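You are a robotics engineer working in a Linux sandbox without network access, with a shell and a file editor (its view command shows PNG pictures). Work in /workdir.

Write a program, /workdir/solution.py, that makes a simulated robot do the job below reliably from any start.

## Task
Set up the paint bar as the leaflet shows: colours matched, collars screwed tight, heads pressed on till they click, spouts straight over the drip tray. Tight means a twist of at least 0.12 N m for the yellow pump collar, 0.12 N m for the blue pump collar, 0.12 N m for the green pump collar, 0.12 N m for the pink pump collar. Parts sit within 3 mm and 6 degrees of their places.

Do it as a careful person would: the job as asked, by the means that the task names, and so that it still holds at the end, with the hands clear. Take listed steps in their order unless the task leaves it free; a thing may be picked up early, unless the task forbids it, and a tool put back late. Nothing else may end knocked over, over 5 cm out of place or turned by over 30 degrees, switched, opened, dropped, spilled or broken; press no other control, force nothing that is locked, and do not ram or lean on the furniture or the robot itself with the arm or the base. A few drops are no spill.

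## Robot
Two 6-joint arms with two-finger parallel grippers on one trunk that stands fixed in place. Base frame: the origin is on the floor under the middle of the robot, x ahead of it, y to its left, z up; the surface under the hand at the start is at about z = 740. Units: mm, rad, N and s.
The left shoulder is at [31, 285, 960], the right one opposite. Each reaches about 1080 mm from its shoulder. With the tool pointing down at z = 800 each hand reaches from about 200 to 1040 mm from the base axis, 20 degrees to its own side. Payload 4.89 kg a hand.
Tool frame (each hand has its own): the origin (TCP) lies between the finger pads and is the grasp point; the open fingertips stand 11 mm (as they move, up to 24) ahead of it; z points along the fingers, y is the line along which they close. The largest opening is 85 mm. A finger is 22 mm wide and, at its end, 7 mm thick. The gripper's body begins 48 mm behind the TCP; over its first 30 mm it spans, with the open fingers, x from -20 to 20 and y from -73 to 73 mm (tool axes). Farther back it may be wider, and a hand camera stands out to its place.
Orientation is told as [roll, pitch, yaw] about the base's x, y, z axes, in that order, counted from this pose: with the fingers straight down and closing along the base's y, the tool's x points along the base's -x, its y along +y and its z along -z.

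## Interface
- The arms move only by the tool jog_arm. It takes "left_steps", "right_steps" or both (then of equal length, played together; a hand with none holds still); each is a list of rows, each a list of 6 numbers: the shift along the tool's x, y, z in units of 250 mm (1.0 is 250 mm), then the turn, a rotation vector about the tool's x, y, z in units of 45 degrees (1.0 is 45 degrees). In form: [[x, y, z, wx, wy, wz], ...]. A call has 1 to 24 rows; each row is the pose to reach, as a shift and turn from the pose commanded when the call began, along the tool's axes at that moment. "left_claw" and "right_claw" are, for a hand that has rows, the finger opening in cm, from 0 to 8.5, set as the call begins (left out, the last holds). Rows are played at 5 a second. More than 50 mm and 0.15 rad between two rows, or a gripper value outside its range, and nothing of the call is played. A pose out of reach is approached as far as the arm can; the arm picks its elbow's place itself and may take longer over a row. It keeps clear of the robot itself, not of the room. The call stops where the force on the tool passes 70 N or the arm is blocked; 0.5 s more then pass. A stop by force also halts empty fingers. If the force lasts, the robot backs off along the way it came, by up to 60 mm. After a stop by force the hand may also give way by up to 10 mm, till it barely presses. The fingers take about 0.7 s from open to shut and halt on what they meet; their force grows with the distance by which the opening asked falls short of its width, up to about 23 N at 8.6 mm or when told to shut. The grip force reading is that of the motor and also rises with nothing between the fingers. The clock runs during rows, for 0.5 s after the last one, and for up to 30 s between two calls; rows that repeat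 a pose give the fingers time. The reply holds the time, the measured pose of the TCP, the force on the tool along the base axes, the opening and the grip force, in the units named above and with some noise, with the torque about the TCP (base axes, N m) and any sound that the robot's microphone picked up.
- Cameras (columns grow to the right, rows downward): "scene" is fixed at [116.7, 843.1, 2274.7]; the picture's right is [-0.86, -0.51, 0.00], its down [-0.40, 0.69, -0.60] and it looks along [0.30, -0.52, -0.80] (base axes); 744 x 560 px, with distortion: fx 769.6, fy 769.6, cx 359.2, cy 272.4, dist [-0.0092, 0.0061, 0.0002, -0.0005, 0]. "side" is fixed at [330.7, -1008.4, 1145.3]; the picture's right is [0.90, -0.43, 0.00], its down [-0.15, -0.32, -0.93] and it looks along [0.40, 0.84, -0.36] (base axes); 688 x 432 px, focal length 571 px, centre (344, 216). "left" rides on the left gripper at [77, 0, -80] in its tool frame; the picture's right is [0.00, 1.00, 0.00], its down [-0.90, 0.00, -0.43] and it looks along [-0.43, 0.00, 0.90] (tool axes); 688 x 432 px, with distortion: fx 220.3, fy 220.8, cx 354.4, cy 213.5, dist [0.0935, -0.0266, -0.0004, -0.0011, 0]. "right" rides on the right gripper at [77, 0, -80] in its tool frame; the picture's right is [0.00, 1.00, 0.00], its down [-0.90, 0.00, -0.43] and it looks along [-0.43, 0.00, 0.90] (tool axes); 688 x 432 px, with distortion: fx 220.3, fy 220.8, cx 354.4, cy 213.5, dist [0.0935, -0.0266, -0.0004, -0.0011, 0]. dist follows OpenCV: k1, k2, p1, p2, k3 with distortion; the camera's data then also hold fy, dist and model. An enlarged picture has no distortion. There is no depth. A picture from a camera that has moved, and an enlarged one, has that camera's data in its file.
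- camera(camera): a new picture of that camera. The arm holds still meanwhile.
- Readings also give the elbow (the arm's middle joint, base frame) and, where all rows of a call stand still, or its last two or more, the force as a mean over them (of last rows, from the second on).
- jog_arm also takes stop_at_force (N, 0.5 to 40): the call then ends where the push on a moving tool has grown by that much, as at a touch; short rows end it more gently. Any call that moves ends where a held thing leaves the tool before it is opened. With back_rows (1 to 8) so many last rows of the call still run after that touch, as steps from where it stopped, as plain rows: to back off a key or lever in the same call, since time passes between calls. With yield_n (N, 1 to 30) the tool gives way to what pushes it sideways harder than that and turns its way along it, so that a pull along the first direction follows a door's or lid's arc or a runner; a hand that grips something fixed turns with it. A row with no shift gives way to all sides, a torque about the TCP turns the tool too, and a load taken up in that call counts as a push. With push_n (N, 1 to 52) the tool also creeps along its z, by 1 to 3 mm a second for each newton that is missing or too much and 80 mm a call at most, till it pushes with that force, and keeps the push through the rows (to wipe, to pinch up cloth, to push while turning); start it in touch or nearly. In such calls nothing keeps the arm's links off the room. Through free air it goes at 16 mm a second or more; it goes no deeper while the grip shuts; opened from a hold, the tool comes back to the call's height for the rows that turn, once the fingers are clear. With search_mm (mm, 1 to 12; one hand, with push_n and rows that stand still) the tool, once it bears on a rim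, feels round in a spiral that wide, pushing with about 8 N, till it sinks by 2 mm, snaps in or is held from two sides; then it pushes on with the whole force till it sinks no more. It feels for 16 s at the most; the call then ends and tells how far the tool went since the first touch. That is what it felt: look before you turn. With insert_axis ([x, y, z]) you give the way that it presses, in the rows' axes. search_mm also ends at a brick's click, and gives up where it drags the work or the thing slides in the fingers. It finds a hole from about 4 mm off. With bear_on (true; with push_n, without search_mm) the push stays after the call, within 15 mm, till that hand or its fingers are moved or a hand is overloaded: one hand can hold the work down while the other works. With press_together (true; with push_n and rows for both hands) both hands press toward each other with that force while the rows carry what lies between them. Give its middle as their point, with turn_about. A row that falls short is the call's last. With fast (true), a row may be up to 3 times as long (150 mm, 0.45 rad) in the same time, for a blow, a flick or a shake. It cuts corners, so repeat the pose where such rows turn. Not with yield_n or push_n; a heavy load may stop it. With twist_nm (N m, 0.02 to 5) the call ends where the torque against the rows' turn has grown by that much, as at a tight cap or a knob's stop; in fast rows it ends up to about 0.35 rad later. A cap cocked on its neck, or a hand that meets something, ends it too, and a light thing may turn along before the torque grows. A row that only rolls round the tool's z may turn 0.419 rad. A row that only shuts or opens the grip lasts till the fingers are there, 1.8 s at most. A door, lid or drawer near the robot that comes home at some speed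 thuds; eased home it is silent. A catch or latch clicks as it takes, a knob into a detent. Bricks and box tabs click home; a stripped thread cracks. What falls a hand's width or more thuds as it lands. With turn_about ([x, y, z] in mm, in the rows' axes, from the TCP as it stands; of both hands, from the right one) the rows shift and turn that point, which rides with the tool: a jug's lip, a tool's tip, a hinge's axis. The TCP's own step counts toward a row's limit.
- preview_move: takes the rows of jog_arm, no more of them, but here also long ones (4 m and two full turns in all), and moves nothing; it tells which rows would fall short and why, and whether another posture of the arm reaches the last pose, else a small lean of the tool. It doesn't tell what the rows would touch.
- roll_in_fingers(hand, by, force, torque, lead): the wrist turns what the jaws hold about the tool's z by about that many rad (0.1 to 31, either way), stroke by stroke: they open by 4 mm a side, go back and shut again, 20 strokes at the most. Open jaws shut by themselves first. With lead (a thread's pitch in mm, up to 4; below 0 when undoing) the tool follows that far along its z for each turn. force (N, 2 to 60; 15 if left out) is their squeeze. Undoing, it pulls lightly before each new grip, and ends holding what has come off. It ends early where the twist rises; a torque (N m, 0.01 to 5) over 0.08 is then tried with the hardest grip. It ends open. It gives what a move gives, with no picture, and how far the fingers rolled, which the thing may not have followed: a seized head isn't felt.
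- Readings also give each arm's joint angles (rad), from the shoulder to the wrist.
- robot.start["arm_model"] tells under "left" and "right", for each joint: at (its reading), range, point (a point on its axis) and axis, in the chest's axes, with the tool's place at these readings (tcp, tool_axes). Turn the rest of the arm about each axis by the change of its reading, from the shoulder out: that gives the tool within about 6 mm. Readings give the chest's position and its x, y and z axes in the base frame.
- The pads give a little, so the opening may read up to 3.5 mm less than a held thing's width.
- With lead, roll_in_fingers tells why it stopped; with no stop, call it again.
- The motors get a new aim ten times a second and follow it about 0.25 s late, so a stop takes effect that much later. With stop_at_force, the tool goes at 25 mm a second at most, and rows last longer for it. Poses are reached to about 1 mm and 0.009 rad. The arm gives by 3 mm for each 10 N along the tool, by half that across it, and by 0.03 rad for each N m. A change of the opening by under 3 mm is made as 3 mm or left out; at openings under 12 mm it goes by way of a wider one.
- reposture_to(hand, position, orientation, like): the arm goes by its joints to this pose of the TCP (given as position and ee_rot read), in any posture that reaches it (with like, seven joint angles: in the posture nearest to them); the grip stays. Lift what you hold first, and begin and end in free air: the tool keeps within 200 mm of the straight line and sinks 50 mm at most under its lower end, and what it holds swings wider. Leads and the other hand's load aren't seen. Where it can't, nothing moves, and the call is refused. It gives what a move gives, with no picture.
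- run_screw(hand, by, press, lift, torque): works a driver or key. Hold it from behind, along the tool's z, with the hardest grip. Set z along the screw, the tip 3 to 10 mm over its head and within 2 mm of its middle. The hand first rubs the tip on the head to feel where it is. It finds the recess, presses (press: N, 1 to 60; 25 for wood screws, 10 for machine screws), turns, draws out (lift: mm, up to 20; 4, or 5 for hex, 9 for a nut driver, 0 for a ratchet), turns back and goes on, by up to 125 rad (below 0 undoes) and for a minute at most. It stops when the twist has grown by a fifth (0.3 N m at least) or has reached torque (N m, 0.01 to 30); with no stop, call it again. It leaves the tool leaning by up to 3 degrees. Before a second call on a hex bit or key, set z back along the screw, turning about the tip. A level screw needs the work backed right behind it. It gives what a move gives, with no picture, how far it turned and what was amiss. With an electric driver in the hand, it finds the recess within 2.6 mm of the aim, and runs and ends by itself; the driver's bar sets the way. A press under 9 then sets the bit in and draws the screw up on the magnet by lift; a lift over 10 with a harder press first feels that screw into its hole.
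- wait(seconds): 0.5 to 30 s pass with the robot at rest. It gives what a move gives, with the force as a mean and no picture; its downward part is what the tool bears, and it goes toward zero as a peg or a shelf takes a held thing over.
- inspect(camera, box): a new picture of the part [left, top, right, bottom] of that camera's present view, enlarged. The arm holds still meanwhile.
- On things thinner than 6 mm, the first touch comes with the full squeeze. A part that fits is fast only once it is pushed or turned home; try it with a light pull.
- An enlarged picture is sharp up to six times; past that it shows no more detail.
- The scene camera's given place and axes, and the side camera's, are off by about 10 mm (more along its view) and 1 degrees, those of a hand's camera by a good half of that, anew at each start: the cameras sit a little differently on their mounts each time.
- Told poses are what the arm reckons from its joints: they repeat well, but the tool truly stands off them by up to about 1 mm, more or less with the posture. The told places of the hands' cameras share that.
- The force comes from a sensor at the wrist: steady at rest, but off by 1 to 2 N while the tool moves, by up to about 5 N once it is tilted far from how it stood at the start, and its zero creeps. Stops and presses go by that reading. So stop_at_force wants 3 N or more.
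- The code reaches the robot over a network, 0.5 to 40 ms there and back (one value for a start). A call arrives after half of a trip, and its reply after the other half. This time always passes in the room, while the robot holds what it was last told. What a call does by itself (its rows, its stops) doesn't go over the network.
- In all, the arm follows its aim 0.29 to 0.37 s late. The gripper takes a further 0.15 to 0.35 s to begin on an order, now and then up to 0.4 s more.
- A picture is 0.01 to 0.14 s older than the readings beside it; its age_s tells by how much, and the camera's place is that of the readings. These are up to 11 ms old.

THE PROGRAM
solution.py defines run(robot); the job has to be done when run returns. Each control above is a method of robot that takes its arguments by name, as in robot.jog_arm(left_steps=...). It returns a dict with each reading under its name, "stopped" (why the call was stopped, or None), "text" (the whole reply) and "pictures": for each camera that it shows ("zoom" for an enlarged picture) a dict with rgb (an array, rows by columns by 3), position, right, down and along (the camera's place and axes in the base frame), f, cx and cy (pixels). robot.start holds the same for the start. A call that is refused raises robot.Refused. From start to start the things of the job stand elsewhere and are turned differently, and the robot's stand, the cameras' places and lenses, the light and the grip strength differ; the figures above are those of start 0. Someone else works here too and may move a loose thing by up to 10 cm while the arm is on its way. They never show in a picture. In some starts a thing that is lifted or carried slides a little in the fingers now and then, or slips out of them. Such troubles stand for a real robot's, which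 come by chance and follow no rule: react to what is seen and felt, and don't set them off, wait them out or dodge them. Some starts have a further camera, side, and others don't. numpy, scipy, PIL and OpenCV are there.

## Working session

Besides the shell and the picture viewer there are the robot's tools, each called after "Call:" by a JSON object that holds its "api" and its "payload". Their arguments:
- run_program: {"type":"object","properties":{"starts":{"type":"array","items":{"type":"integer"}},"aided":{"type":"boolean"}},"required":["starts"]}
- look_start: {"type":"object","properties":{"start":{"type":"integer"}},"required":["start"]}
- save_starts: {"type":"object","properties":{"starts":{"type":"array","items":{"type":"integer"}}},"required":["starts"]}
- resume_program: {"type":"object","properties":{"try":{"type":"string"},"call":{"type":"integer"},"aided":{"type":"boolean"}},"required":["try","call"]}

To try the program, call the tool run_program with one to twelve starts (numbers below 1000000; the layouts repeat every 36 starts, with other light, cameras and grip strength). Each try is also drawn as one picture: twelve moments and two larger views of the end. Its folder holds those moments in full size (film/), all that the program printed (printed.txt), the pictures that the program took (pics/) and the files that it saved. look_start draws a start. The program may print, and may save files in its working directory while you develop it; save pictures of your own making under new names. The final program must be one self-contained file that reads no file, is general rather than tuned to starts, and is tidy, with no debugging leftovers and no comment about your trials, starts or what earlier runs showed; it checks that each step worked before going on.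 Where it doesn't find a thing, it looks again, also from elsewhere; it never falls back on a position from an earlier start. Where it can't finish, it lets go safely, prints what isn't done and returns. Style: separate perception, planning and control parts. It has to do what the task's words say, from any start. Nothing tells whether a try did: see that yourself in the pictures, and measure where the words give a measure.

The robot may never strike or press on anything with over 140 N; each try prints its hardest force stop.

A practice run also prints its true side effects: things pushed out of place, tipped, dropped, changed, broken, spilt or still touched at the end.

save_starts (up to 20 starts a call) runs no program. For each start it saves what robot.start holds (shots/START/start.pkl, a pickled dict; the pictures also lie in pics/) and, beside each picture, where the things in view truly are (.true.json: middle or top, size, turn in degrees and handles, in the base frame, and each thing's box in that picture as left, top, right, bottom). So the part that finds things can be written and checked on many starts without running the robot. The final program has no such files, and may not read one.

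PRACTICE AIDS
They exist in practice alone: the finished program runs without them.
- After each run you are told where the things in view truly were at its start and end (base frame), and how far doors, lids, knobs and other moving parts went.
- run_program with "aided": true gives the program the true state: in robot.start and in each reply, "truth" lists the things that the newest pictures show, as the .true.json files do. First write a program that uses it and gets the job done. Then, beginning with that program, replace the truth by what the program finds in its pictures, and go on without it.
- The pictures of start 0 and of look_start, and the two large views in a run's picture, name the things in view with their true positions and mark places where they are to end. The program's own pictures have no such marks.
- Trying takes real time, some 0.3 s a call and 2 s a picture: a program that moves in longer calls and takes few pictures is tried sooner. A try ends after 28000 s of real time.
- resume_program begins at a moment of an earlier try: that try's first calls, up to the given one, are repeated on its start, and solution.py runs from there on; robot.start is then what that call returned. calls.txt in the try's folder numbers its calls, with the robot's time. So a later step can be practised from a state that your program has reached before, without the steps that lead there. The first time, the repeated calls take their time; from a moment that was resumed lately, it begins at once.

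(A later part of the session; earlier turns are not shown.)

```bash
cd /workdir && sed -n 301,630p src/50_job.py
```

```text
        self.back_off()

    def recover(self, body):
        """After trouble: empties the hand safely and draws it back; the body has to be found anew."""
        self.missing.add(body)
        for step in (self.put_aside, self.set_down, self.withdraw) if self.hand else ():
            holding = self.load and self.hand.holds(self.load.grasp)
            try:
                if holding and (self.load.body is self.scene.holder or self.is_in(body)):
                    return self.let_go()
                if holding or step == self.withdraw:
                    return step()
            except Trouble as trouble:
                print(trouble)

    # ---- putting parts in their places -------------------------------------------------

    def target(self, part):
        scene, height = self.scene, THREAD_START - COLLAR_SEAT if part.kind == "pump" else 0
        rise = FITTINGS[part.kind].overview - height
        return Target(shift(z=height) @ scene.places(part), rise, (scene.stand, scene.base_of(part)), True)

    def height_of(self, part):
        """How far the held part is above its place."""
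        return (self.hand.tool @ self.load.held)[2, 3] - self.scene.nearest_place(part)[2, 3]

    def is_in(self, part):
        """Whether the held part has gone so far into what takes it that it is to stay."""
        offset = (self.hand.tool @ self.load.held - self.scene.nearest_place(part))[:3, 3]
        return norm(offset[:2]) < 12 and (offset[2] <= FITTINGS[part.kind].entered
                                          or part.kind == "head" and self.hand.clicked)

    def gauge(self, tray):
        """Rests the held tray on the stand's front lip, which levels it and tells how low it hangs."""
        scene, hand, held = self.scene, self.hand, self.load.held
        on_lip = frame(UP * FITTINGS["tray"].meeting - 10 * scene.stand.pose[:3, 0]) @ scene.nearest_place(tray)
        hand.go(shift(z=18) @ on_lip @ inv(held))
        if not hand.lower(26, 4.5, 2.5):
            raise Trouble("the tray is not felt on the stand")
        sag = (hand.tool @ held - on_lip)[2, 3]
        self.load = self.load._replace(held=inv(hand.tool) @ shift(z=-sag) @ hand.tool @ held)
        hand.go(shift(z=8) @ scene.nearest_place(tray) @ shift(z=FITTINGS["tray"].meeting) @ inv(self.load.held))

    def shuffle(self, tray):
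        """Slides the held tray about in its recess under a light push, till both ends are down."""
        hand, across = self.hand, self.scene.stand.pose[:2, :2]
        middle = self.scene.nearest_place(tray) @ inv(self.load.held)
        for offset in ((2.5, 0), (-2.5, 0), (0, 3), (0, -3), (1, 6), (-1, -6), (-1, 9), (1, -9)):
            if not self.is_in(tray):
                step = across @ offset + (middle - hand.aim)[:2, 3]
                hand.go(shift(*step) @ hand.aim, 1.3, push_n=6, insert_axis=hand.downward)

    def line_up(self, part):
        """Looks at the held part and its place, and brings it straight down till they nearly meet."""
        scene, hand, (meeting, entered, overview, _) = self.scene, self.hand, FITTINGS[part.kind]
        half_x, half_y = {"bottle": (62, 62), "tray": (50, 170)}.get(part.kind, (32, 32))
        surroundings = block((-half_x, half_x), (-half_y, half_y), (-12, 28))
        for _ in range(3):
            view = self.check_load(carry(scene.nearest_place(part), surroundings))
            self.check_stand(view)
            if part.kind == "head":
                scene.confirm(scene.base_of(part), view, UNMOVED)
            tool = scene.nearest_place(part) @ inv(self.load.held)
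            room = np.min(clearance(hand.arm, shift(z=[entered]) @ tool, hand.gap, scene.others(part)))
            if room < -3 or hand.arm.spare(shift(z=meeting) @ tool) < 0:
                raise Trouble(f"the {part.name} has turned too far in the fingers")
            level = shift(z=max(hand.aim[2, 3] - tool[2, 3], meeting + 8)) @ tool
            if mismatch(part, part.pose, level @ self.load.held) < 20:
                break
            self.travel(shift(z=overview) @ tool)
        hand.go(level)
        if part.kind == "tray":
            self.gauge(part)
            tool = scene.nearest_place(part) @ inv(self.load.held)
        if not hand.go(shift(z=meeting + 3) @ tool, 5, stop_at_force=6) and self.height_of(part) > meeting + 6:
            raise Trouble(f"the {part.name} met something on its way down")

    def insert(self, part):
        """Lowers the held part into what takes it."""
        hand, (meeting, _, overview, push) = self.hand, FITTINGS[part.kind]
        for attempt in range(3):
            self.line_up(part)
            hand.lower(meeting + 7, 4.5, 3)
            if self.height_of(part) > meeting - 2 and (attempt or part.kind != "pump"):
                hand.feel_in(9, 6 if part.kind == "pump" else 3 + 1.5 * attempt)
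            if part.kind == "tray":
                self.shuffle(part)
            elif self.height_of(part) <= meeting - 2 and (part.kind == "head" or not self.is_in(part)):
                hand.lower(self.height_of(part) + 0.7 * push, push, 27 / push)
                if part.kind == "head" and not hand.clicked:
                    hand.send(np.zeros((8, 6)), push_n=HARD_PUSH, insert_axis=hand.downward)
            self.check_grip()
            if self.is_in(part):
                return
            hand.go(shift(z=overview - self.height_of(part)) @ hand.aim)
        raise Trouble(f"the {part.name} does not go in")

    def check_seat(self, part):
        """Looks whether a part that has been let go stands at its place."""
        scene, tray = self.scene, part.kind == "tray"
        view = self.look_over(part) if tray else self.hand.look()
        scene.confirm(scene.stand, view)
        if not (scene.confirm(part, view, PUT_LEVEL if tray else JUST_PUT) and scene.note_seating(part)):
            self.missing.add(part)
            raise Moved(f"the {part.name} is not seen at its place")

    def seat(self, part, plan):
        """Carries a part to its place and leaves it there."""
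        self.pick(part, plan)
        self.travel(shift(z=self.target(part).rise) @ plan.goal @ plan.grasp.tool)
        self.insert(part)
        if part.kind == "head" and self.hand.clicked:
            self.fastened.add(part)
        self.let_go()
        self.check_seat(part)

    # ---- screwing and pressing ---------------------------------------------------------

    def turn_collar(self, pump, gripping, degrees, torque, pushing):
        """One stroke: grips the collar, turns it and lets go; gives the highest torque that is certain."""
        hand, centre = self.hand, pump.pose[:3, 3]
        upright = gripping[2, 2] < -0.999
        if not hand.go(frame(centre) @ gripping, 5, stop_at_force=8):
            raise Trouble(f"the fingers met something at the {pump.name}")
        slack = hand.twist_about(centre)
        hand.grip(0)
        if not 28 < hand.gap < 37:
            raise Trouble(f"the fingers missed the {pump.name}")
        guards, step = {}, 2.5
        if pushing:
            guards, step = {"push_n": 4, "insert_axis": hand.downward}, 15 if upright else 8
            hand.send(np.zeros((3, 6)), **guards)
        axis = (hand.aim @ inv(gripping))[:3, 3]
        before = hand.twist_about(axis) - slack
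        free = hand.sweep(axis, degrees, step, THREAD_LEAD, twist_nm=torque, **guards)
        if not free and "torque" not in hand.reply["stopped"]:
            raise Trouble(f"the hand was stopped at the {pump.name}: {hand.reply['stopped']}")
        twist = hand.twist_about(axis) - slack if free else before - np.sign(degrees) * torque
        moved = twist_of(hand.tool @ inv(gripping))
        pump.pose = frame(np.r_[centre[:2], max(moved[2], self.scene.nearest_place(pump)[2, 3])])
        hand.grip(43)
        back = np.sign(degrees) * np.degrees(moved[5])
        hand.sweep(axis, -np.sign(degrees) * ((back + 10) % 360 - 10), 23 if upright else 8)
        return abs(twist)

    def screw(self, pump):
        """Runs a pump's collar down its bottle's thread and tightens it."""
        scene = self.scene
        stroke = plan_stroke(pump, self.arms, scene.known, self.active)
        if stroke is None:
            raise Trouble(f"no hand can turn the {pump.name}")
        hand, gripping = self.use(stroke.arm), turn("z", stroke.start) @ stroke.grip
        self.travel(hand.arm.within_reach(frame(pump.pose[:3, 3]) @ gripping @ shift(z=-45), 1), 48)
        self.check_stand(hand.look())
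        pump.pose = frame(np.r_[scene.nearest_place(pump)[:2, 3], pump.pose[2, 3]])
        hand.go(hand.arm.within_reach(shift(z=22) @ pump.pose @ gripping, -2))
        for _ in range(int(1500 / stroke.span) + 3):
            if self.turn_collar(pump, gripping, 15 - stroke.span, 0.1, True) > 0.07 \
                    and self.turn_collar(pump, gripping, -30, TIGHTENING, False) > TIGHT:
                break
        else:
            raise Trouble(f"the {pump.name} does not get tight")
        self.back_off()
        self.check_seat(pump)
        if scene.misplacement(pump)[1] > 3:
            raise Moved(f"the {pump.name} is stuck above its seat")
        pump.pose = scene.nearest_place(pump)
        self.fastened.add(pump)

    def press(self, head):
        """Presses a head home with the shut fingertips."""
        arm, tool = plan_press(head, self.arms, self.scene.known, self.active)
        hand = self.use(arm)
        self.travel(shift(z=25) @ tool, 0)
        hand.go(shift(z=6) @ tool)
        if not hand.lower(22, 4, 2):
            raise Trouble(f"the fingertips missed the {head.name}")
        hand.send(np.zeros((8, 6)), push_n=HARD_PUSH, insert_axis=hand.downward)
        self.fastened.add(head)
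        self.straightened.discard(head)
        self.back_off(45)
        hand.grip(60)
        head.pose = shift(z=-self.scene.misplacement(head)[1] / 2) @ head.pose
        self.check_seat(head)

    def straighten(self, head):
        """Pinches a head's spout, which lines it up with the pads, and turns it straight over the tray."""
        scene, place = self.scene, self.scene.nearest_place(head)
        head.pose = place @ frame(rotvec=UP * twist_of(inv(place) @ head.pose)[5])
        plan = plan_transfer(head, Target(place[None], 0, (), True), self.arms, scene.known, self.active,
                             SPOUT_PINCHES)
        if plan is None:
            raise Trouble(f"no hand can turn the {head.name}")
        self.take(head, plan)
        askew = np.degrees(twist_of(scene.nearest_place(head) @ inv(self.hand.tool @ self.load.held))[5])
        if abs(askew) > 0.7 and not self.hand.sweep(head.pose[:3, 3], askew, 6, twist_nm=0.3):
            raise Trouble(f"the {head.name} does not turn")
        self.let_go()
        self.straightened.add(head)
        self.check_seat(head)

    # ---- the order of the work ---------------------------------------------------------

    def finishing(self, part):
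        """What a seated part still needs: a method that does it, or None."""
        if part.kind == "pump" and part not in self.fastened:
            return self.screw
        if part.kind == "head":
            if part not in self.fastened or self.scene.misplacement(part)[1] > 3.5:
                return self.press
            if part not in self.straightened:
                return self.straighten
        return None

    def done(self, part):
        return part in self.scene.seated and part not in self.missing and not self.finishing(part)

    def next_step(self, parts):
        """The part that is easiest to go on with, and a function that does its next step."""
        scene = self.scene
        if scene.stand in self.missing:
            return parts[0], partial(self.look_for, scene.stand)
        for part in parts:
            if part in self.missing:
                return part, partial(self.look_for, part)
        for part in parts:
            if part in scene.seated:
                return part, partial(self.finishing(part), part)
        blockers = {part: in_the_way(part, self.target(part), scene.known) for part in parts}
        for planner, action in ((plan_transfer, self.seat), (plan_relay, self.relay)):
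            plans = [(planner(part, self.target(part), self.arms, scene.known, self.active), part)
                     for part in parts if not blockers[part]]
            plans = [entry for entry in plans if entry[0]]
            if plans:
                plan, part = min(plans, key=lambda entry: entry[0].cost)
                return part, partial(action, part, plan)
        return self.make_room(parts, sum(blockers.values(), []))

    def make_room(self, parts, blockers):
        """A step, and the body that it is for, after which one of these stuck parts may go on."""
        scene = self.scene
        loose = [other for other in scene.known if other in scene.parts and other not in scene.seated]
        crowds = {part: beside(part, loose) for part in parts}
        for other in blockers + sum(crowds.values(), []):
            if other in loose and self.effort[other] < PATIENCE:
                if other in self.missing:
                    return other, partial(self.look_for, other)
                if plan := plan_relay(other, None, self.arms, scene.known, self.active):
                    return other, partial(self.relay, other, plan)
        for part in parts:
            light = [other for other in crowds[part] if other.kind in ("pump", "head")]
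            firm = [other for other in scene.known if other not in light]
            if light and (plan := plan_relay(part, None, self.arms, firm, self.active)):
                return part, partial(self.relay, part, plan, light)
        for part in parts if scene.holder.pose is not None else ():
            if plan := plan_freeing(part, scene.holder, self.arms, scene.known):
                return part, partial(self.free, part, plan)
        return None, None

    def attempt(self, part, step):
        """Does one step for a part, and clears up if it fails."""
        self.effort[part] += 0.3
        try:
            step()
        except Trouble as trouble:
            print(trouble)
            if isinstance(trouble, Lost):
                self.effort[part] += 3
            elif isinstance(trouble, Moved):
                del part.tried_grasps[-1:]
            else:
                self.effort[part] += 0.7
                self.recover(part)

    def do_all(self, parts):
        """Works at these parts till each is done or has failed too often."""
        scene = self.scene
        while True:
            left = [part for part in parts if not self.done(part) and self.effort[part] < PATIENCE
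                    and (scene.base_of(part) is scene.stand or self.done(scene.base_of(part)))]
            part, step = self.next_step(left) if left else (None, None)
            if part is None:
                return
            self.attempt(part, step)

    def bring_forward(self):
        """Fetches small parts from behind the stand that would be out of reach once it is full."""
        scene, future = self.scene, self.scene.when_finished()
        for part in [*scene.pumps.values(), *scene.heads.values()]:
            if part in self.missing or part.pose[0, 3] < scene.stand.pose[0, 3]:
                continue
            later, now = (plan_relay(part, None, self.arms, bodies, self.active) for bodies in (future, scene.known))
            if now and (not later or later.cost > now.cost + 6):
                self.attempt(part, partial(self.relay, part, now))

    def inspect(self):
        """Looks the whole bar over, and notes heads that are no longer as they were left."""
        scene, arm = self.scene, self.active or self.arms[0]
        tools = poses_round(arm, carry(scene.stand.pose, UP * 130)[0])
        for view in self.views_from(arm, tools, carry(scene.stand.pose, STAND.box * (1, 1, 4))):
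            self.check_stand(view)
            for head in scene.heads.values():
                if head in scene.seated and not scene.confirm(head, view, SWIVELLED):
                    self.missing.add(head)
                elif head in scene.seated and scene.misplacement(head)[3] > 5:
                    self.straightened.discard(head)
            return

    def run(self):
        scene = self.scene
        self.survey()
        self.bring_forward()
        for _ in range(3):
            for parts in (scene.bottles.values(), scene.pumps.values(), [scene.tray], scene.heads.values()):
                self.do_all(list(parts))
            self.inspect()
            if all(map(self.done, scene.parts)):
                break


def run(robot):
    job = Job(robot)
    for step in (job.run, job.return_holder, job.park):
        try:
            step()
        except Trouble as trouble:
            print(trouble)
    undone = [part.name for part in job.scene.parts if not job.done(part)]
    undone += ["putting the holder back"] * (job.holder_home is not None)
    print("Not done: " + ", ".join(undone) if undone else "The paint bar is set up.")
```

```bash
cd /workdir && cat dev/build.sh dev/tr.sh dev/hook.py dev/chaos.py; for r in 142 144 150; do echo == $r; cat runs/027_start$r/printed.txt | tail -30; done
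```

```text
#!/bin/bash
cd /workdir; cat src/[0-9]*.py > /tmp/sol.py
for x in "$@"; do cat dev/$x.py >> /tmp/sol.py; done
python -m py_compile /tmp/sol.py && cp /tmp/sol.py solution.py && wc -l solution.py; python -m pyflakes /tmp/sol.py 2>/dev/null
exit 0
#!/bin/bash
# tr.sh run from-call to-call [grep -v pattern]
awk -v a=$2 -v b=$3 '{s=substr($0,9,4)+0; if(s>=a&&s<=b)print}' /workdir/runs/$1/trace.txt | sed -E 's/stopped in row/STOP/; s/\((left|right) hand\): the//; s/; the comm.*//; s/  +/ /g; s/\[ /[/g; s/(left|right)_claw/claw/; s/stop_at_force/saf/; s/force on the tool changed by as much as was asked/force/' | tr -d "'" | grep -v -E "${4:-^$}" | cut -c1-${W:-185}


# ---------------- DEV HOOK ----------------
import pickle as _pk, time as _tm, traceback as _tb, functools as _ft, builtins as _bi
np.set_printoptions(precision=1,suppress=True,linewidth=200)
_F=open('trace.txt','w'); _LOG=[]; _S={'t':0,'n':0,'truth':{},'job':None,'depth':0,'t0':_tm.time()}
def _w(*a): _bi.print(f"{_S['t']:6.1f} #{_S['n']:3d}"+' '*_S['depth'],*a,file=_F,flush=True)
class _Abort(Exception): pass
def print(*a):
    _bi.print(f"[{_S['t']:.0f}s #{_S['n']}]",*a); _w('PRINT',*a); _S['p']=_S.get('p',0)+(1+2*('not to be seen' in str(a[0])))*('moved' not in str(a[0]))
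    if (_S['p']>7 or _S['t']>1300) and 'done' not in str(a[0]) and 'set up' not in str(a[0]): raise _Abort()
def _fmt(a):
    if isinstance(a,Body): return a.name
    if isinstance(a,Transfer):
        return f"<{a.arm.name} w{a.grasp.width:.0f}/{a.grasp.opening:.0f} c{a.cost:.1f} place-lean {angle_between((a.goal@a.grasp.tool)[:3,2],-UP):.0f} exit {a.exit[-1][:3,3]} goal {a.goal[:3,3]}>"
    if isinstance(a,np.ndarray) and a.shape==(4,4): t=twist_of(a); return f"{t[:3]}/{np.degrees(t[3:])}"
    if isinstance(a,(float,np.floating)): return f'{a:.2f}'
    if isinstance(a,(int,bool,np.bool_,type(None),str)): return str(a)
    return '.'
def _true(b):
    for n,t in _S['truth'].items():
        if (b.colour or '') in n and {'pump':'collar','stand':'bar stand'}.get(b.kind,b.kind) in n:
            c=carry(b.pose,np.array({'bottle':(0,0,49.5),'pump':(0,0,-25),'head':(23.5,0,10.2),'tray':(0,0,10),'stand':(0,0,18),'holder':(0,0,40)}.get(b.kind,(0,0,132))))[0]
            return f"est-true {c-t['centre']} true {t['centre']} yaw {t['yaw']} tilt {t['tilt']}"
    return ''
class _Proxy:
    def __init__(s,r): s._r=r; s.start=r.start; s.Refused=r.Refused; _S['truth'].update({t['name']:t for t in r.start.get('truth') or []})
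    def __getattr__(s,name):
        def call(**k):
            r=getattr(s._r,name)(**k); _S['n']+=1; _S['t']=r.get('time',_S['t'])
            _S['truth'].update({t['name']:t for t in r.get('truth') or []})
            if name=='jog_arm':
                h='left' if 'left_steps' in k else 'right'; rows=np.array(k[h+'_steps'])
                ex=[l for l in r['text'].split('\n') if not l.startswith(('left','right','chest','time'))]
                _w(' >',h[0],len(rows),{a:b for a,b in k.items() if 'steps' not in a and 'axis' not in a} or '',r[h+'_position'],np.degrees(r[h+'_ee_rot']),'F',r[h+'_ft_force'],'Tz',r[h+'_ft_torque'][2],'gap',r[h+'_finger_gap'],' | '.join(ex)[:150])
            return r
        return call
def _wrap(cls,name,after=None,quiet=False):
    f=getattr(cls,name)
    @_ft.wraps(f)
    def g(self,*a,**k):
        if not quiet: _w(name,*map(_fmt,a))
        _S['depth']+=1
        try: r=f(self,*a,**k)
        finally: _S['depth']-=1
        if after: after(self,r,*a)
        return r
    setattr(cls,name,g)
for _n in ('survey','look_for','pick','let_go','lay_down','relay','recover','line_up','insert','seat','screw','put_aside','set_down','withdraw','park','press','straighten','inspect','slide_holder','free','return_holder','bring_forward'):
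    if hasattr(Job,_n): _wrap(Job,_n)
_ag=agreement
def agreement(b,v,s): _S['q']=_ag(b,v,s); return _S['q']
_fd=find
def find(*a): r=_fd(*a); _S['q']=r[0]; return r
def _after(tag):
    return lambda s,r,b,*a:_w(tag,b.name,_fmt(r),f"q={_S.get('q',0):.2f}",*((_fmt(b.pose),_true(b)) if b.pose is not None else ()))
_wrap(Scene,'locate',_after('locate'),True); _wrap(Scene,'confirm',_after('confirm'),True)
_wrap(Scene,'in_hand',lambda s,r,b,v,held:_w('in_hand',b.name,f"q={_ag([b.at(v.tool@r)],[v],s.known):.2f}",*((_fmt(r@inv(held)),'d',r[:3,3]-held[:3,3],_true(b.at(v.tool@r))) if r is not None else ('LOST',))),True)
_wrap(Job,'turn_collar',lambda s,r,b,g,d,t,p:_w('stroke',d,'twist %.2f'%r,'z %.1f'%b.pose[2,3]),True)
_wrap(Scene,'note_seating',lambda s,r,b:_w('seating',b.name,r,np.array(s.misplacement(b))),True)
#,lambda s,r,b:_w('misplacement',b.name,np.array(r)),True)
_vi=View.__init__
def _view_init(self,camera,picture,tool,gap):
    _vi(self,camera,picture,tool,gap); j=_S['job']
    pic=dict(picture); pic['rgb']=cv2.imencode('.png',pic['rgb'])[1]
    _LOG.append(dict(n=_S['n'],hand='left' if j.hands[0].camera is camera else 'right',pic=pic,tool=tool,gap=gap,correction=camera.correction,gains=camera.gains,
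        poses={b.name:b.pose for b in j.scene.known},truth=list(_S['truth'].values()),load=j.load and (j.load[0].name,j.load[2])))
    _w('view',len(_LOG)-1,'zoom %.1f'%self.zoom)
View.__init__=_view_init
_ji=Job.__init__
def _job_init(self,robot): _ji(self,robot); _S['job']=self
Job.__init__=_job_init
_run=run
def run(robot):
    try: _run(_Proxy(robot))
    except _Abort: _bi.print('ABORT')
    except Exception: _bi.print(_tb.format_exc()[-900:]); _w(_tb.format_exc())
    finally:
        _pk.dump(_LOG,open('log.pkl','wb')); _bi.print('wall',round(_tm.time()-_S['t0']),'cpu',round(_tm.process_time()),'views',len(_LOG))
_nt=Scene.note_turned_over
def _nto(s,h,v):
    sc=[refine([h],st,spread_of(h.at(st)),[v],s.known,FINE)[0] for st in (h.pose,h.pose@TURNED_OVER)]
    _w('sideup',h.name,'est tilt %.0f'%angle_between(h.pose[:3,2],UP),'same %.2f over %.2f'%tuple(sc),_true(h)); return _nt(s,h,v)
Scene.note_turned_over=_nto

# ---- dev experiment: the fingers open somewhere along a carry, to exercise the recovery
def print(*a):
    _bi.print(f"[{_S['t']:.0f}s #{_S['n']}]",*[str(x)[:70] for x in a]); _w('PRINT',*a)
    if _S['t']>1900: raise _Abort()
_pl=Hand.play
def _play(self,tools,gap=None,**g):
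    j=_S['job']
    if 'rng' not in _S and j.scene.tray.pose is not None: _S['rng']=np.random.default_rng(int(abs(j.scene.tray.pose[0,3]*1000))); _S['drops']=0
    if j.load and j.load.body.kind!='holder' and len(tools)>8 and not g and _S['drops']<5 and _S['rng'].uniform()<{'bottle':.25,'pump':.22,'tray':.3,'head':.35}[j.load.body.kind]:
        _S['drops']+=1; k=_S['rng'].integers(1,len(tools)+1)
        if not _pl(self,tools[:k],gap): return False
        print('DROP',j.load.body.name,(self.tool@j.load.held)[:3,3].round())
        self.send(np.zeros((2,6)),min(self.gap+22,85)); self.reply=dict(self.reply,stopped='dropped'); return False
    return _pl(self,tools,gap,**g)
Hand.play=_play
== 142
[119s #60] DROP blue bottle [691.  -1. 818.]
[120s #61] the left hand was stopped on its way: dropped
[302s #166] the pink pump does not go in
[306s #168] DROP pink pump [536. -86. 939.]
[308s #169] the right hand was stopped on its way: dropped
[562s #293] DROP yellow pump [ 772. -540.  881.]
[563s #294] the right hand was stopped on its way: dropped
[843s #454] DROP blue head [ 829. -371.  808.]
[845s #455] the right hand was stopped on its way: dropped
[872s #471] DROP blue head [ 838. -380.  847.]
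[874s #472] the right hand was stopped on its way: dropped
[925s #485] the fingers missed the blue head
[1005s #511] something has moved at the blue head
[1132s #577] The paint bar is set up.
wall 1148 cpu 173 views 114
== 144
[352s #183] DROP yellow pump [ 851. -571.  863.]
[354s #184] the right hand was stopped on its way: dropped
[693s #372] DROP yellow head [ 639. -558.  808.]
[694s #373] the right hand was stopped on its way: dropped
[720s #388] DROP yellow head [742.  77. 900.]
[722s #389] the right hand was stopped on its way: dropped
[823s #445] something has moved at the yellow head
[839s #454] DROP yellow head [736.  73. 897.]
[840s #455] the left hand was stopped on its way: dropped
[948s #468] Not done: yellow head
wall 1002 cpu 195 views 94
== 150
[120s #60] DROP green bottle [560. 267. 912.]
[122s #61] the left hand was stopped on its way: dropped
[332s #164] DROP blue pump [ 930. -186.  902.]
[333s #165] the right hand was stopped on its way: dropped
[512s #255] DROP blue pump [568.  55. 887.]
[514s #256] the right hand was stopped on its way: dropped
[537s #269] DROP blue pump [757.   7. 964.]
[538s #270] the right hand was stopped on its way: dropped
[698s #348] DROP green pump [583. -30. 882.]
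[699s #349] the right hand was stopped on its way: dropped
[740s #370] the left hand fell short
[742s #372] the left hand fell short
[1045s #546] The paint bar is set up.
wall 994 cpu 93 views 102
```

```bash
cd /workdir && W=200 dev/tr.sh 027_start142 150 185; echo; W=200 dev/tr.sh 027_start150 360 385
```

```text
 281.4 #150 > r 2 [701.5, -163.4, 956.2] [0. 45.9 -30.2] F [-1.0, -1.3, -0.7] Tz -0.29 gap 32.5 
 282.7 #151 > r 3 {saf: 6} [701.7, -163.4, 943.1] [-0.1 45.9 -30.2] F [-0.6, -1.4, -0.3] Tz -0.29 gap 32.5 
 285.1 #152 > r 20 {saf: 4.5} [702.7, -163.6, 921.6] [0. 45.8 -30.1] F [-1.0, -1.4, 0.6] Tz -0.31 gap 32.5 STOP 10 force
 286.3 #153 > r 20 {saf: 9} [702.2, -163.3, 921.5] [0. 45.7 -30.1] F [-0.9, -0.9, 0.1] Tz -0.26 gap 32.5 STOP 3 force
 287.4 #154 > r 2 [701.8, -163.7, 960.3] [0. 45.8 -30.2] F [-0.7, -1.5, -0.9] Tz -0.3 gap 32.5 
 287.4 #154 line_up pink pump
 287.4 #155 view 33 zoom 4.4
 287.4 #155 in_hand pink pump q=0.80 [0.3 0.3 -0.1]/[0.1 -0. 0.1] d [0.3 0.3 -0.1] est-true [-2.8 1.7 -2.8] true [696.0, -160.0, 925.0] yaw -135.0 tilt 10
 287.4 #155 confirm stand 0.77 q=0.77 [661.7 -41. 739.9]/[0.2 -0. -0.2] est-true [2.7 -1.1 -0.1] true [659.0, -40.0, 758.0] yaw -90.0 tilt 0
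 288.4 #156 > r 1 [701.9, -163.8, 960.1] [0.6 46.1 -29.7] F [-1.1, -1.5, -0.7] Tz -0.35 gap 32.5 
 289.9 #157 > r 4 {saf: 6} [701.6, -163.8, 942.2] [0.6 46.1 -29.7] F [-1.5, -1.4, -0.7] Tz -0.32 gap 32.5 
 292.3 #158 > r 20 {saf: 4.5} [701.9, -163.9, 921.4] [0.7 46. -29.7] F [-0.7, -1.0, 1.2] Tz -0.27 gap 32.5 STOP 10 force
 293.6 #159 > r 20 {saf: 9} [701.2, -163.9, 921.4] [0.9 45.9 -29.5] F [-1.4, -1.0, 1.1] Tz -0.3 gap 32.5 STOP 4 force
 294.6 #160 > r 2 [701.2, -163.9, 958.9] [0.5 46.1 -29.9] F [-1.6, -1.2, -1.2] Tz -0.34 gap 32.5 
 294.6 #160 line_up pink pump
 294.6 #161 view 34 zoom 4.3
 294.6 #161 in_hand pink pump q=0.82 [-0.1 0. -0.4]/[0. -0.1 0. ] d [-0.1 0. -0.4] est-true [-3. 1.6 -2.9] true [696.0, -160.0, 924.0] yaw -135.0 tilt 10
 294.6 #161 confirm stand 0.78 q=0.78 [661.7 -41.1 739.9]/[0.2 -0. -0.2] est-true [2.7 -1.2 -0.1] true [659.0, -40.0, 758.0] yaw -90.0 tilt 0
 295.7 #162 > r 1 [701.3, -163.9, 959.2] [0.5 46.1 -29.9] F [-1.4, -1.1, -0.9] Tz -0.31 gap 32.5 
 297.2 #163 > r 4 {saf: 6} [701.6, -164.2, 942.3] [0.5 46.2 -29.9] F [-1.1, -1.3, -0.2] Tz -0.3 gap 32.5 
 299.6 #164 > r 20 {saf: 4.5} [701.8, -164.1, 921.3] [0.6 46.1 -29.9] F [-1.0, -1.4, 1.3] Tz -0.31 gap 32.5 STOP 10 force
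 300.8 #165 > r 20 {saf: 9} [701.9, -164.1, 921.3] [0.6 46.1 -29.9] F [-0.8, -1.6, 1.5] Tz -0.35 gap 32.5 STOP 3 force
 301.9 #166 > r 2 [701.7, -164.2, 959.2] [0.5 46.1 -29.9] F [-1.4, -1.4, -1.1] Tz -0.33 gap 32.5 
 301.9 #166 PRINT the pink pump does not go in
 301.9 #166 recover pink pump
 301.9 #166 put_aside
 302.7 #167 > r 1 [701.7, -164.2, 959.0] [0.5 46.1 -29.9] F [-1.2, -1.3, -1.1] Tz -0.31 gap 32.5 
 302.7 #167 lay_down [458.3 -52.5 756.5]/[110.4 29.6 -110.4]
 306.3 #168 > r 14 [529.4, -93.1, 952.3] [23.7 -18.8 5.7] F [-0.4, 0.4, 0.0] Tz -0.03 gap 32.5 
 306.3 #168 PRINT DROP pink pump [536. -86. 939.]
 307.7 #169 > r 2 {claw: 5.45} [529.4, -93.1, 952.3] [23.7 -18.8 5.7] F [-0.4, 0.4, 0.1] Tz -0.03 gap 54.3 heard: thud
 307.7 #169 PRINT the right hand was stopped on its way: dropped
 307.7 #169 withdraw
 309.0 #170 > r 1 {claw: 6.63} [529.5, -93.1, 952.3] [23.7 -18.8 5.7] F [-0.2, 0.4, 0.3] Tz -0.02 gap 66.4 
 310.2 #171 > r 3 [514.3, -118.4, 1004.7] [23.8 -18.6 5.6] F [-0.4, 0.6, -0.2] Tz -0.06 gap 66.4 
 310.2 #171 look_for pink pump
 311.9 #172 > r 5 {claw: 8.5} [502.6, -85.5, 1029.7] [0.2 -15. 0. ] F [0.2, -0.1, 0.0] Tz 0.03 gap 85.1 
 311.9 #173 view 35 zoom 1.0
 315.3 #174 > r 13 {claw: 8.5} [529.9, -118.5, 1029.6] [-0.1 -15. 79.9] F [-0.7, 0.8, -0.2] Tz -0.05 gap 85.1 
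 315.3 #175 view 36 zoom 1.0
 315.3 #175 locate pink pump True q=0.91 [566.6 -53. 757.9]/[-122.2 -10.5 112.3] est-true [0.4 -0.2 0.7] true [591.0, -55.0, 759.0] yaw 86.0 tilt 95
 315.3 #175 seating pink pump False [164.7 -84.9 94.2 0. ]
 315.3 #175 seat pink pump <right w33/50 c6.7 place-lean 45 exit [0. 0. 49.] goal [693.2 -158.6 849.5]>
 315.3 #175 pick pink pump <right w33/50 c6.7 place-lean 45 exit [0. 0. 49.] goal [693.2 -158.6 849.5]>
 320.5 #176 > r 18 {claw: 5.0} [509.7, -48.0, 805.9] [0. 49. 174.9] F [-0.1, 1.7, -0.3] Tz 0.0 gap 50.4 
 320.5 #177 view 37 zoom 1.0
 320.5 #177 confirm pink pump 0.92 q=0.92 [564.4 -52.9 757.7]/[-122.9 -10.5 111.5] est-true [-1.8 -0.2 0.8] true [591.0, -55.0, 759.0] yaw 86.0 tilt 95
 320.5 #177 confirm green head 0.70 q=0.70 [661.8 -263.9 739.9]/[0. 0. -81.5] est-true [-1.8 -0.1 0.1] true [667.0, -287.0, 750.0] yaw 8.0 tilt 0
 321.6 #178 > r 1 [523.5, -49.3, 792.2] [-0.1 49.7 174.8] F [-0.1, 1.6, -0.3] Tz -0.03 gap 50.4 
 323.8 #179 > r 8 {saf: 6} [553.5, -52.6, 766.8] [-0.1 49.7 174.8] F [0.0, 2.0, -1.3] Tz -0.07 gap 50.4 
 325.7 #180 > r 1 {claw: 0.0} [553.4, -52.6, 766.7] [-0.1 49.7 174.8] F [-0.2, 1.9, -1.0] Tz -0.06 gap 32.5 
 327.4 #181 > r 5 [553.5, -52.6, 815.6] [-0.1 49.6 174.8] F [0.2, 1.6, -1.7] Tz -0.06 gap 32.5 
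 332.1 #182 > r 20 [640.5, -125.0, 948.9] [-41.8 -22.2 74.9] F [-0.4, 1.6, -0.3] Tz -0.04 gap 32.5 
 334.7 #183 > r 8 [683.2, -161.5, 956.9] [0.1 -45.3 14.4] F [-0.5, 1.8, -0.5] Tz -0.08 gap 32.5 
 334.7 #183 insert pink pump
 334.7 #183 line_up pink pump
 334.7 #184 view 38 zoom 1.4
 334.7 #184 in_hand pink pump q=0.80 [1.1 0.2 1. ]/[-0.1 0.3 0.1] d [1.2 0.2 1. ] est-true [-1.5 -0.7 0.3] true [694.0, -158.0, 920.0] yaw -86.0 tilt 1
 334.7 #184 confirm stand 0.81 q=0.81 [658.5 -39.8 739.7]/[0.2 0. -0.1] est-true [-0.5 0.2 -0.3] true [659.0, -40.0, 758.0] yaw -90.0 tilt 0
 335.9 #185 > r 1 [680.9, -159.3, 957.1] [0.1 -45.3 14.9] F [0.0, 2.1, -0.9] Tz -0.1 gap 32.5 

 718.2 #360 > r 1 {claw: 0.0} [649.0, -4.9, 771.0] [-0.1 -5.4 20.1] F [-0.2, 0.0, 0.3] Tz 0.01 gap 8.8 
 719.9 #361 > r 5 [648.9, -5.0, 819.7] [-0.1 -5.4 20.1] F [-0.4, 0.1, -0.2] Tz -0.01 gap 8.8 
 719.9 #361 lay_down [438.3 -92.5 756.5]/[34.5 -83.3 11.8]
 723.2 #362 > r 13 [418.2, -103.0, 822.9] [0. -0.1 29.8] F [0.0, 0.3, 0.4] Tz 0.01 gap 8.8 
 723.2 #363 view 65 zoom 2.1
 724.4 #364 > r 2 [419.4, -103.2, 792.8] [0. -0.1 29.7] F [0.2, 0.1, 0.0] Tz 0.01 gap 8.8 
 724.4 #364 set_down
 726.5 #365 > r 8 {saf: 3.5} [419.3, -103.1, 772.6] [0. -0.1 29.7] F [-0.5, 0.2, 0.5] Tz 0.03 gap 8.8 STOP 8 force
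 726.5 #365 let_go
 727.8 #366 > r 1 {claw: 1.7} [419.3, -103.1, 772.6] [0. -0.1 29.7] F [-0.4, 0.0, 0.3] Tz 0.02 gap 17.6 
 729.1 #367 > r 3 [406.2, -114.7, 830.0] [0.1 -0.1 29.7] F [0.2, 0.4, -0.5] Tz 0.01 gap 17.6 
 729.1 #367 seat green pump <left w33/50 c8.5 place-lean 35 exit [0. 0. 49.] goal [790.9 -129.1 849.7]>
 729.1 #367 pick green pump <left w33/50 c8.5 place-lean 35 exit [0. 0. 49.] goal [790.9 -129.1 849.7]>
 729.1 #367 park
 732.3 #368 > r 12 {claw: 8.5} [473.1, -489.0, 1090.5] [-0.1 -9.9 0.2] F [-0.4, 0.2, 0.5] Tz 0.0 gap 85.1 
 737.8 #369 > l 20 {claw: 5.0} [407.4, 30.5, 932.3] [29.4 35. -107.5] F [0.5, -0.3, 0.2] Tz 0.09 gap 50.4 
 739.7 #370 > l 10 {claw: 5.0} [390.0, -98.6, 888.2] [6.8 53.2 -141.9] F [0.7, -0.9, 0.6] Tz 0.15 gap 50.4 
 739.7 #370 PRINT the left hand fell short
 739.7 #370 recover green pump
 739.7 #370 withdraw
 741.0 #371 > l 1 {claw: 6.24} [390.0, -98.6, 888.2] [6.8 53.2 -141.9] F [0.7, -0.9, 0.5] Tz 0.16 gap 62.5 
 741.9 #372 > l 3 [388.9, -99.0, 889.0] [6.8 53.2 -141.9] F [0.6, -1.2, 0.6] Tz 0.19 gap 62.5 
 741.9 #372 PRINT the left hand fell short
 741.9 #372 look_for green pump
 741.9 #372 park
 746.5 #373 > l 20 {claw: 8.5} [453.3, 380.0, 1052.3] [11.6 -13. -27.8] F [0.0, 0.0, 0.1] Tz 0.01 gap 85.1 
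 748.2 #374 > l 5 {claw: 8.5} [469.1, 489.9, 1090.2] [0. -10. 0.1] F [-0.3, -0.5, -0.5] Tz 0.02 gap 85.1 
 751.1 #375 > r 11 {claw: 8.5} [404.0, -92.1, 995.2] [0.1 -14.7 0.1] F [-0.4, -0.1, 0.7] Tz 0.02 gap 85.1 
 751.1 #376 view 66 zoom 1.0
 754.7 #377 > r 14 {claw: 8.5} [432.6, -124.8, 995.9] [0.1 -15.2 80. ] F [-1.2, 0.0, 0.0] Tz -0.04 gap 85.1 
 754.7 #378 view 67 zoom 1.0
 754.7 #378 locate green pump True q=0.91 [437.5 -90.2 755.5]/[33.8 -81.8 11.8] est-true [-0.8 0.2 -1.2] true [460.0, -78.0, 756.0] yaw 120.0 tilt 88
 754.7 #378 seating green pump False [355.5 -87.3 88.3 0. ]
 754.7 #378 seat green pump <right w33/50 c9.1 place-lean 55 exit [0. 0. 49.] goal [790.9 -129.1 849.7]>
 754.7 #378 pick green pump <right w33/50 c9.1 place-lean 55 exit [0. 0. 49.] goal [790.9 -129.1 849.7]>
 757.7 #379 > r 9 {claw: 5.0} [402.1, -111.2, 817.4] [-0.3 -33.3 30. ] F [-2.1, -1.5, 1.4] Tz 0.03 gap 50.4 
 757.7 #380 view 68 zoom 1.0
 757.7 #380 confirm green pump 0.89 q=0.89 [438.3 -90.2 755.5]/[33.5 -81.7 11.6] est-true [-0. 0.2 -1.4] true [460.0, -78.0, 756.0] yaw 120.0 tilt 88
 758.7 #381 > r 1 [412.5, -104.9, 800.7] [0.3 -32.8 29.6] F [-1.7, -0.7, 1.0] Tz -0.01 gap 50.4 
 761.2 #382 > r 9 {saf: 6} [431.7, -94.2, 766.9] [-0.2 -33.3 29.9] F [-1.8, -1.3, 1.2] Tz 0.03 gap 50.4 
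 762.4 #383 > r 1 {claw: 0.0} [431.7, -94.2, 766.9] [-0.2 -33.3 29.9] F [-1.5, -1.5, 1.8] Tz 0.07 gap 32.4 
 764.1 #384 > r 5 [431.6, -94.3, 816.0] [-0.2 -33.3 29.9] F [-2.1, -0.9, 0.8] Tz -0.03 gap 32.4 
 768.8 #385 > r 20 [706.3, -118.1, 940.9] [-31.3 38.9 113.7] F [-0.6, -0.5, 1.5] Tz 0.12 gap 32.4 
```

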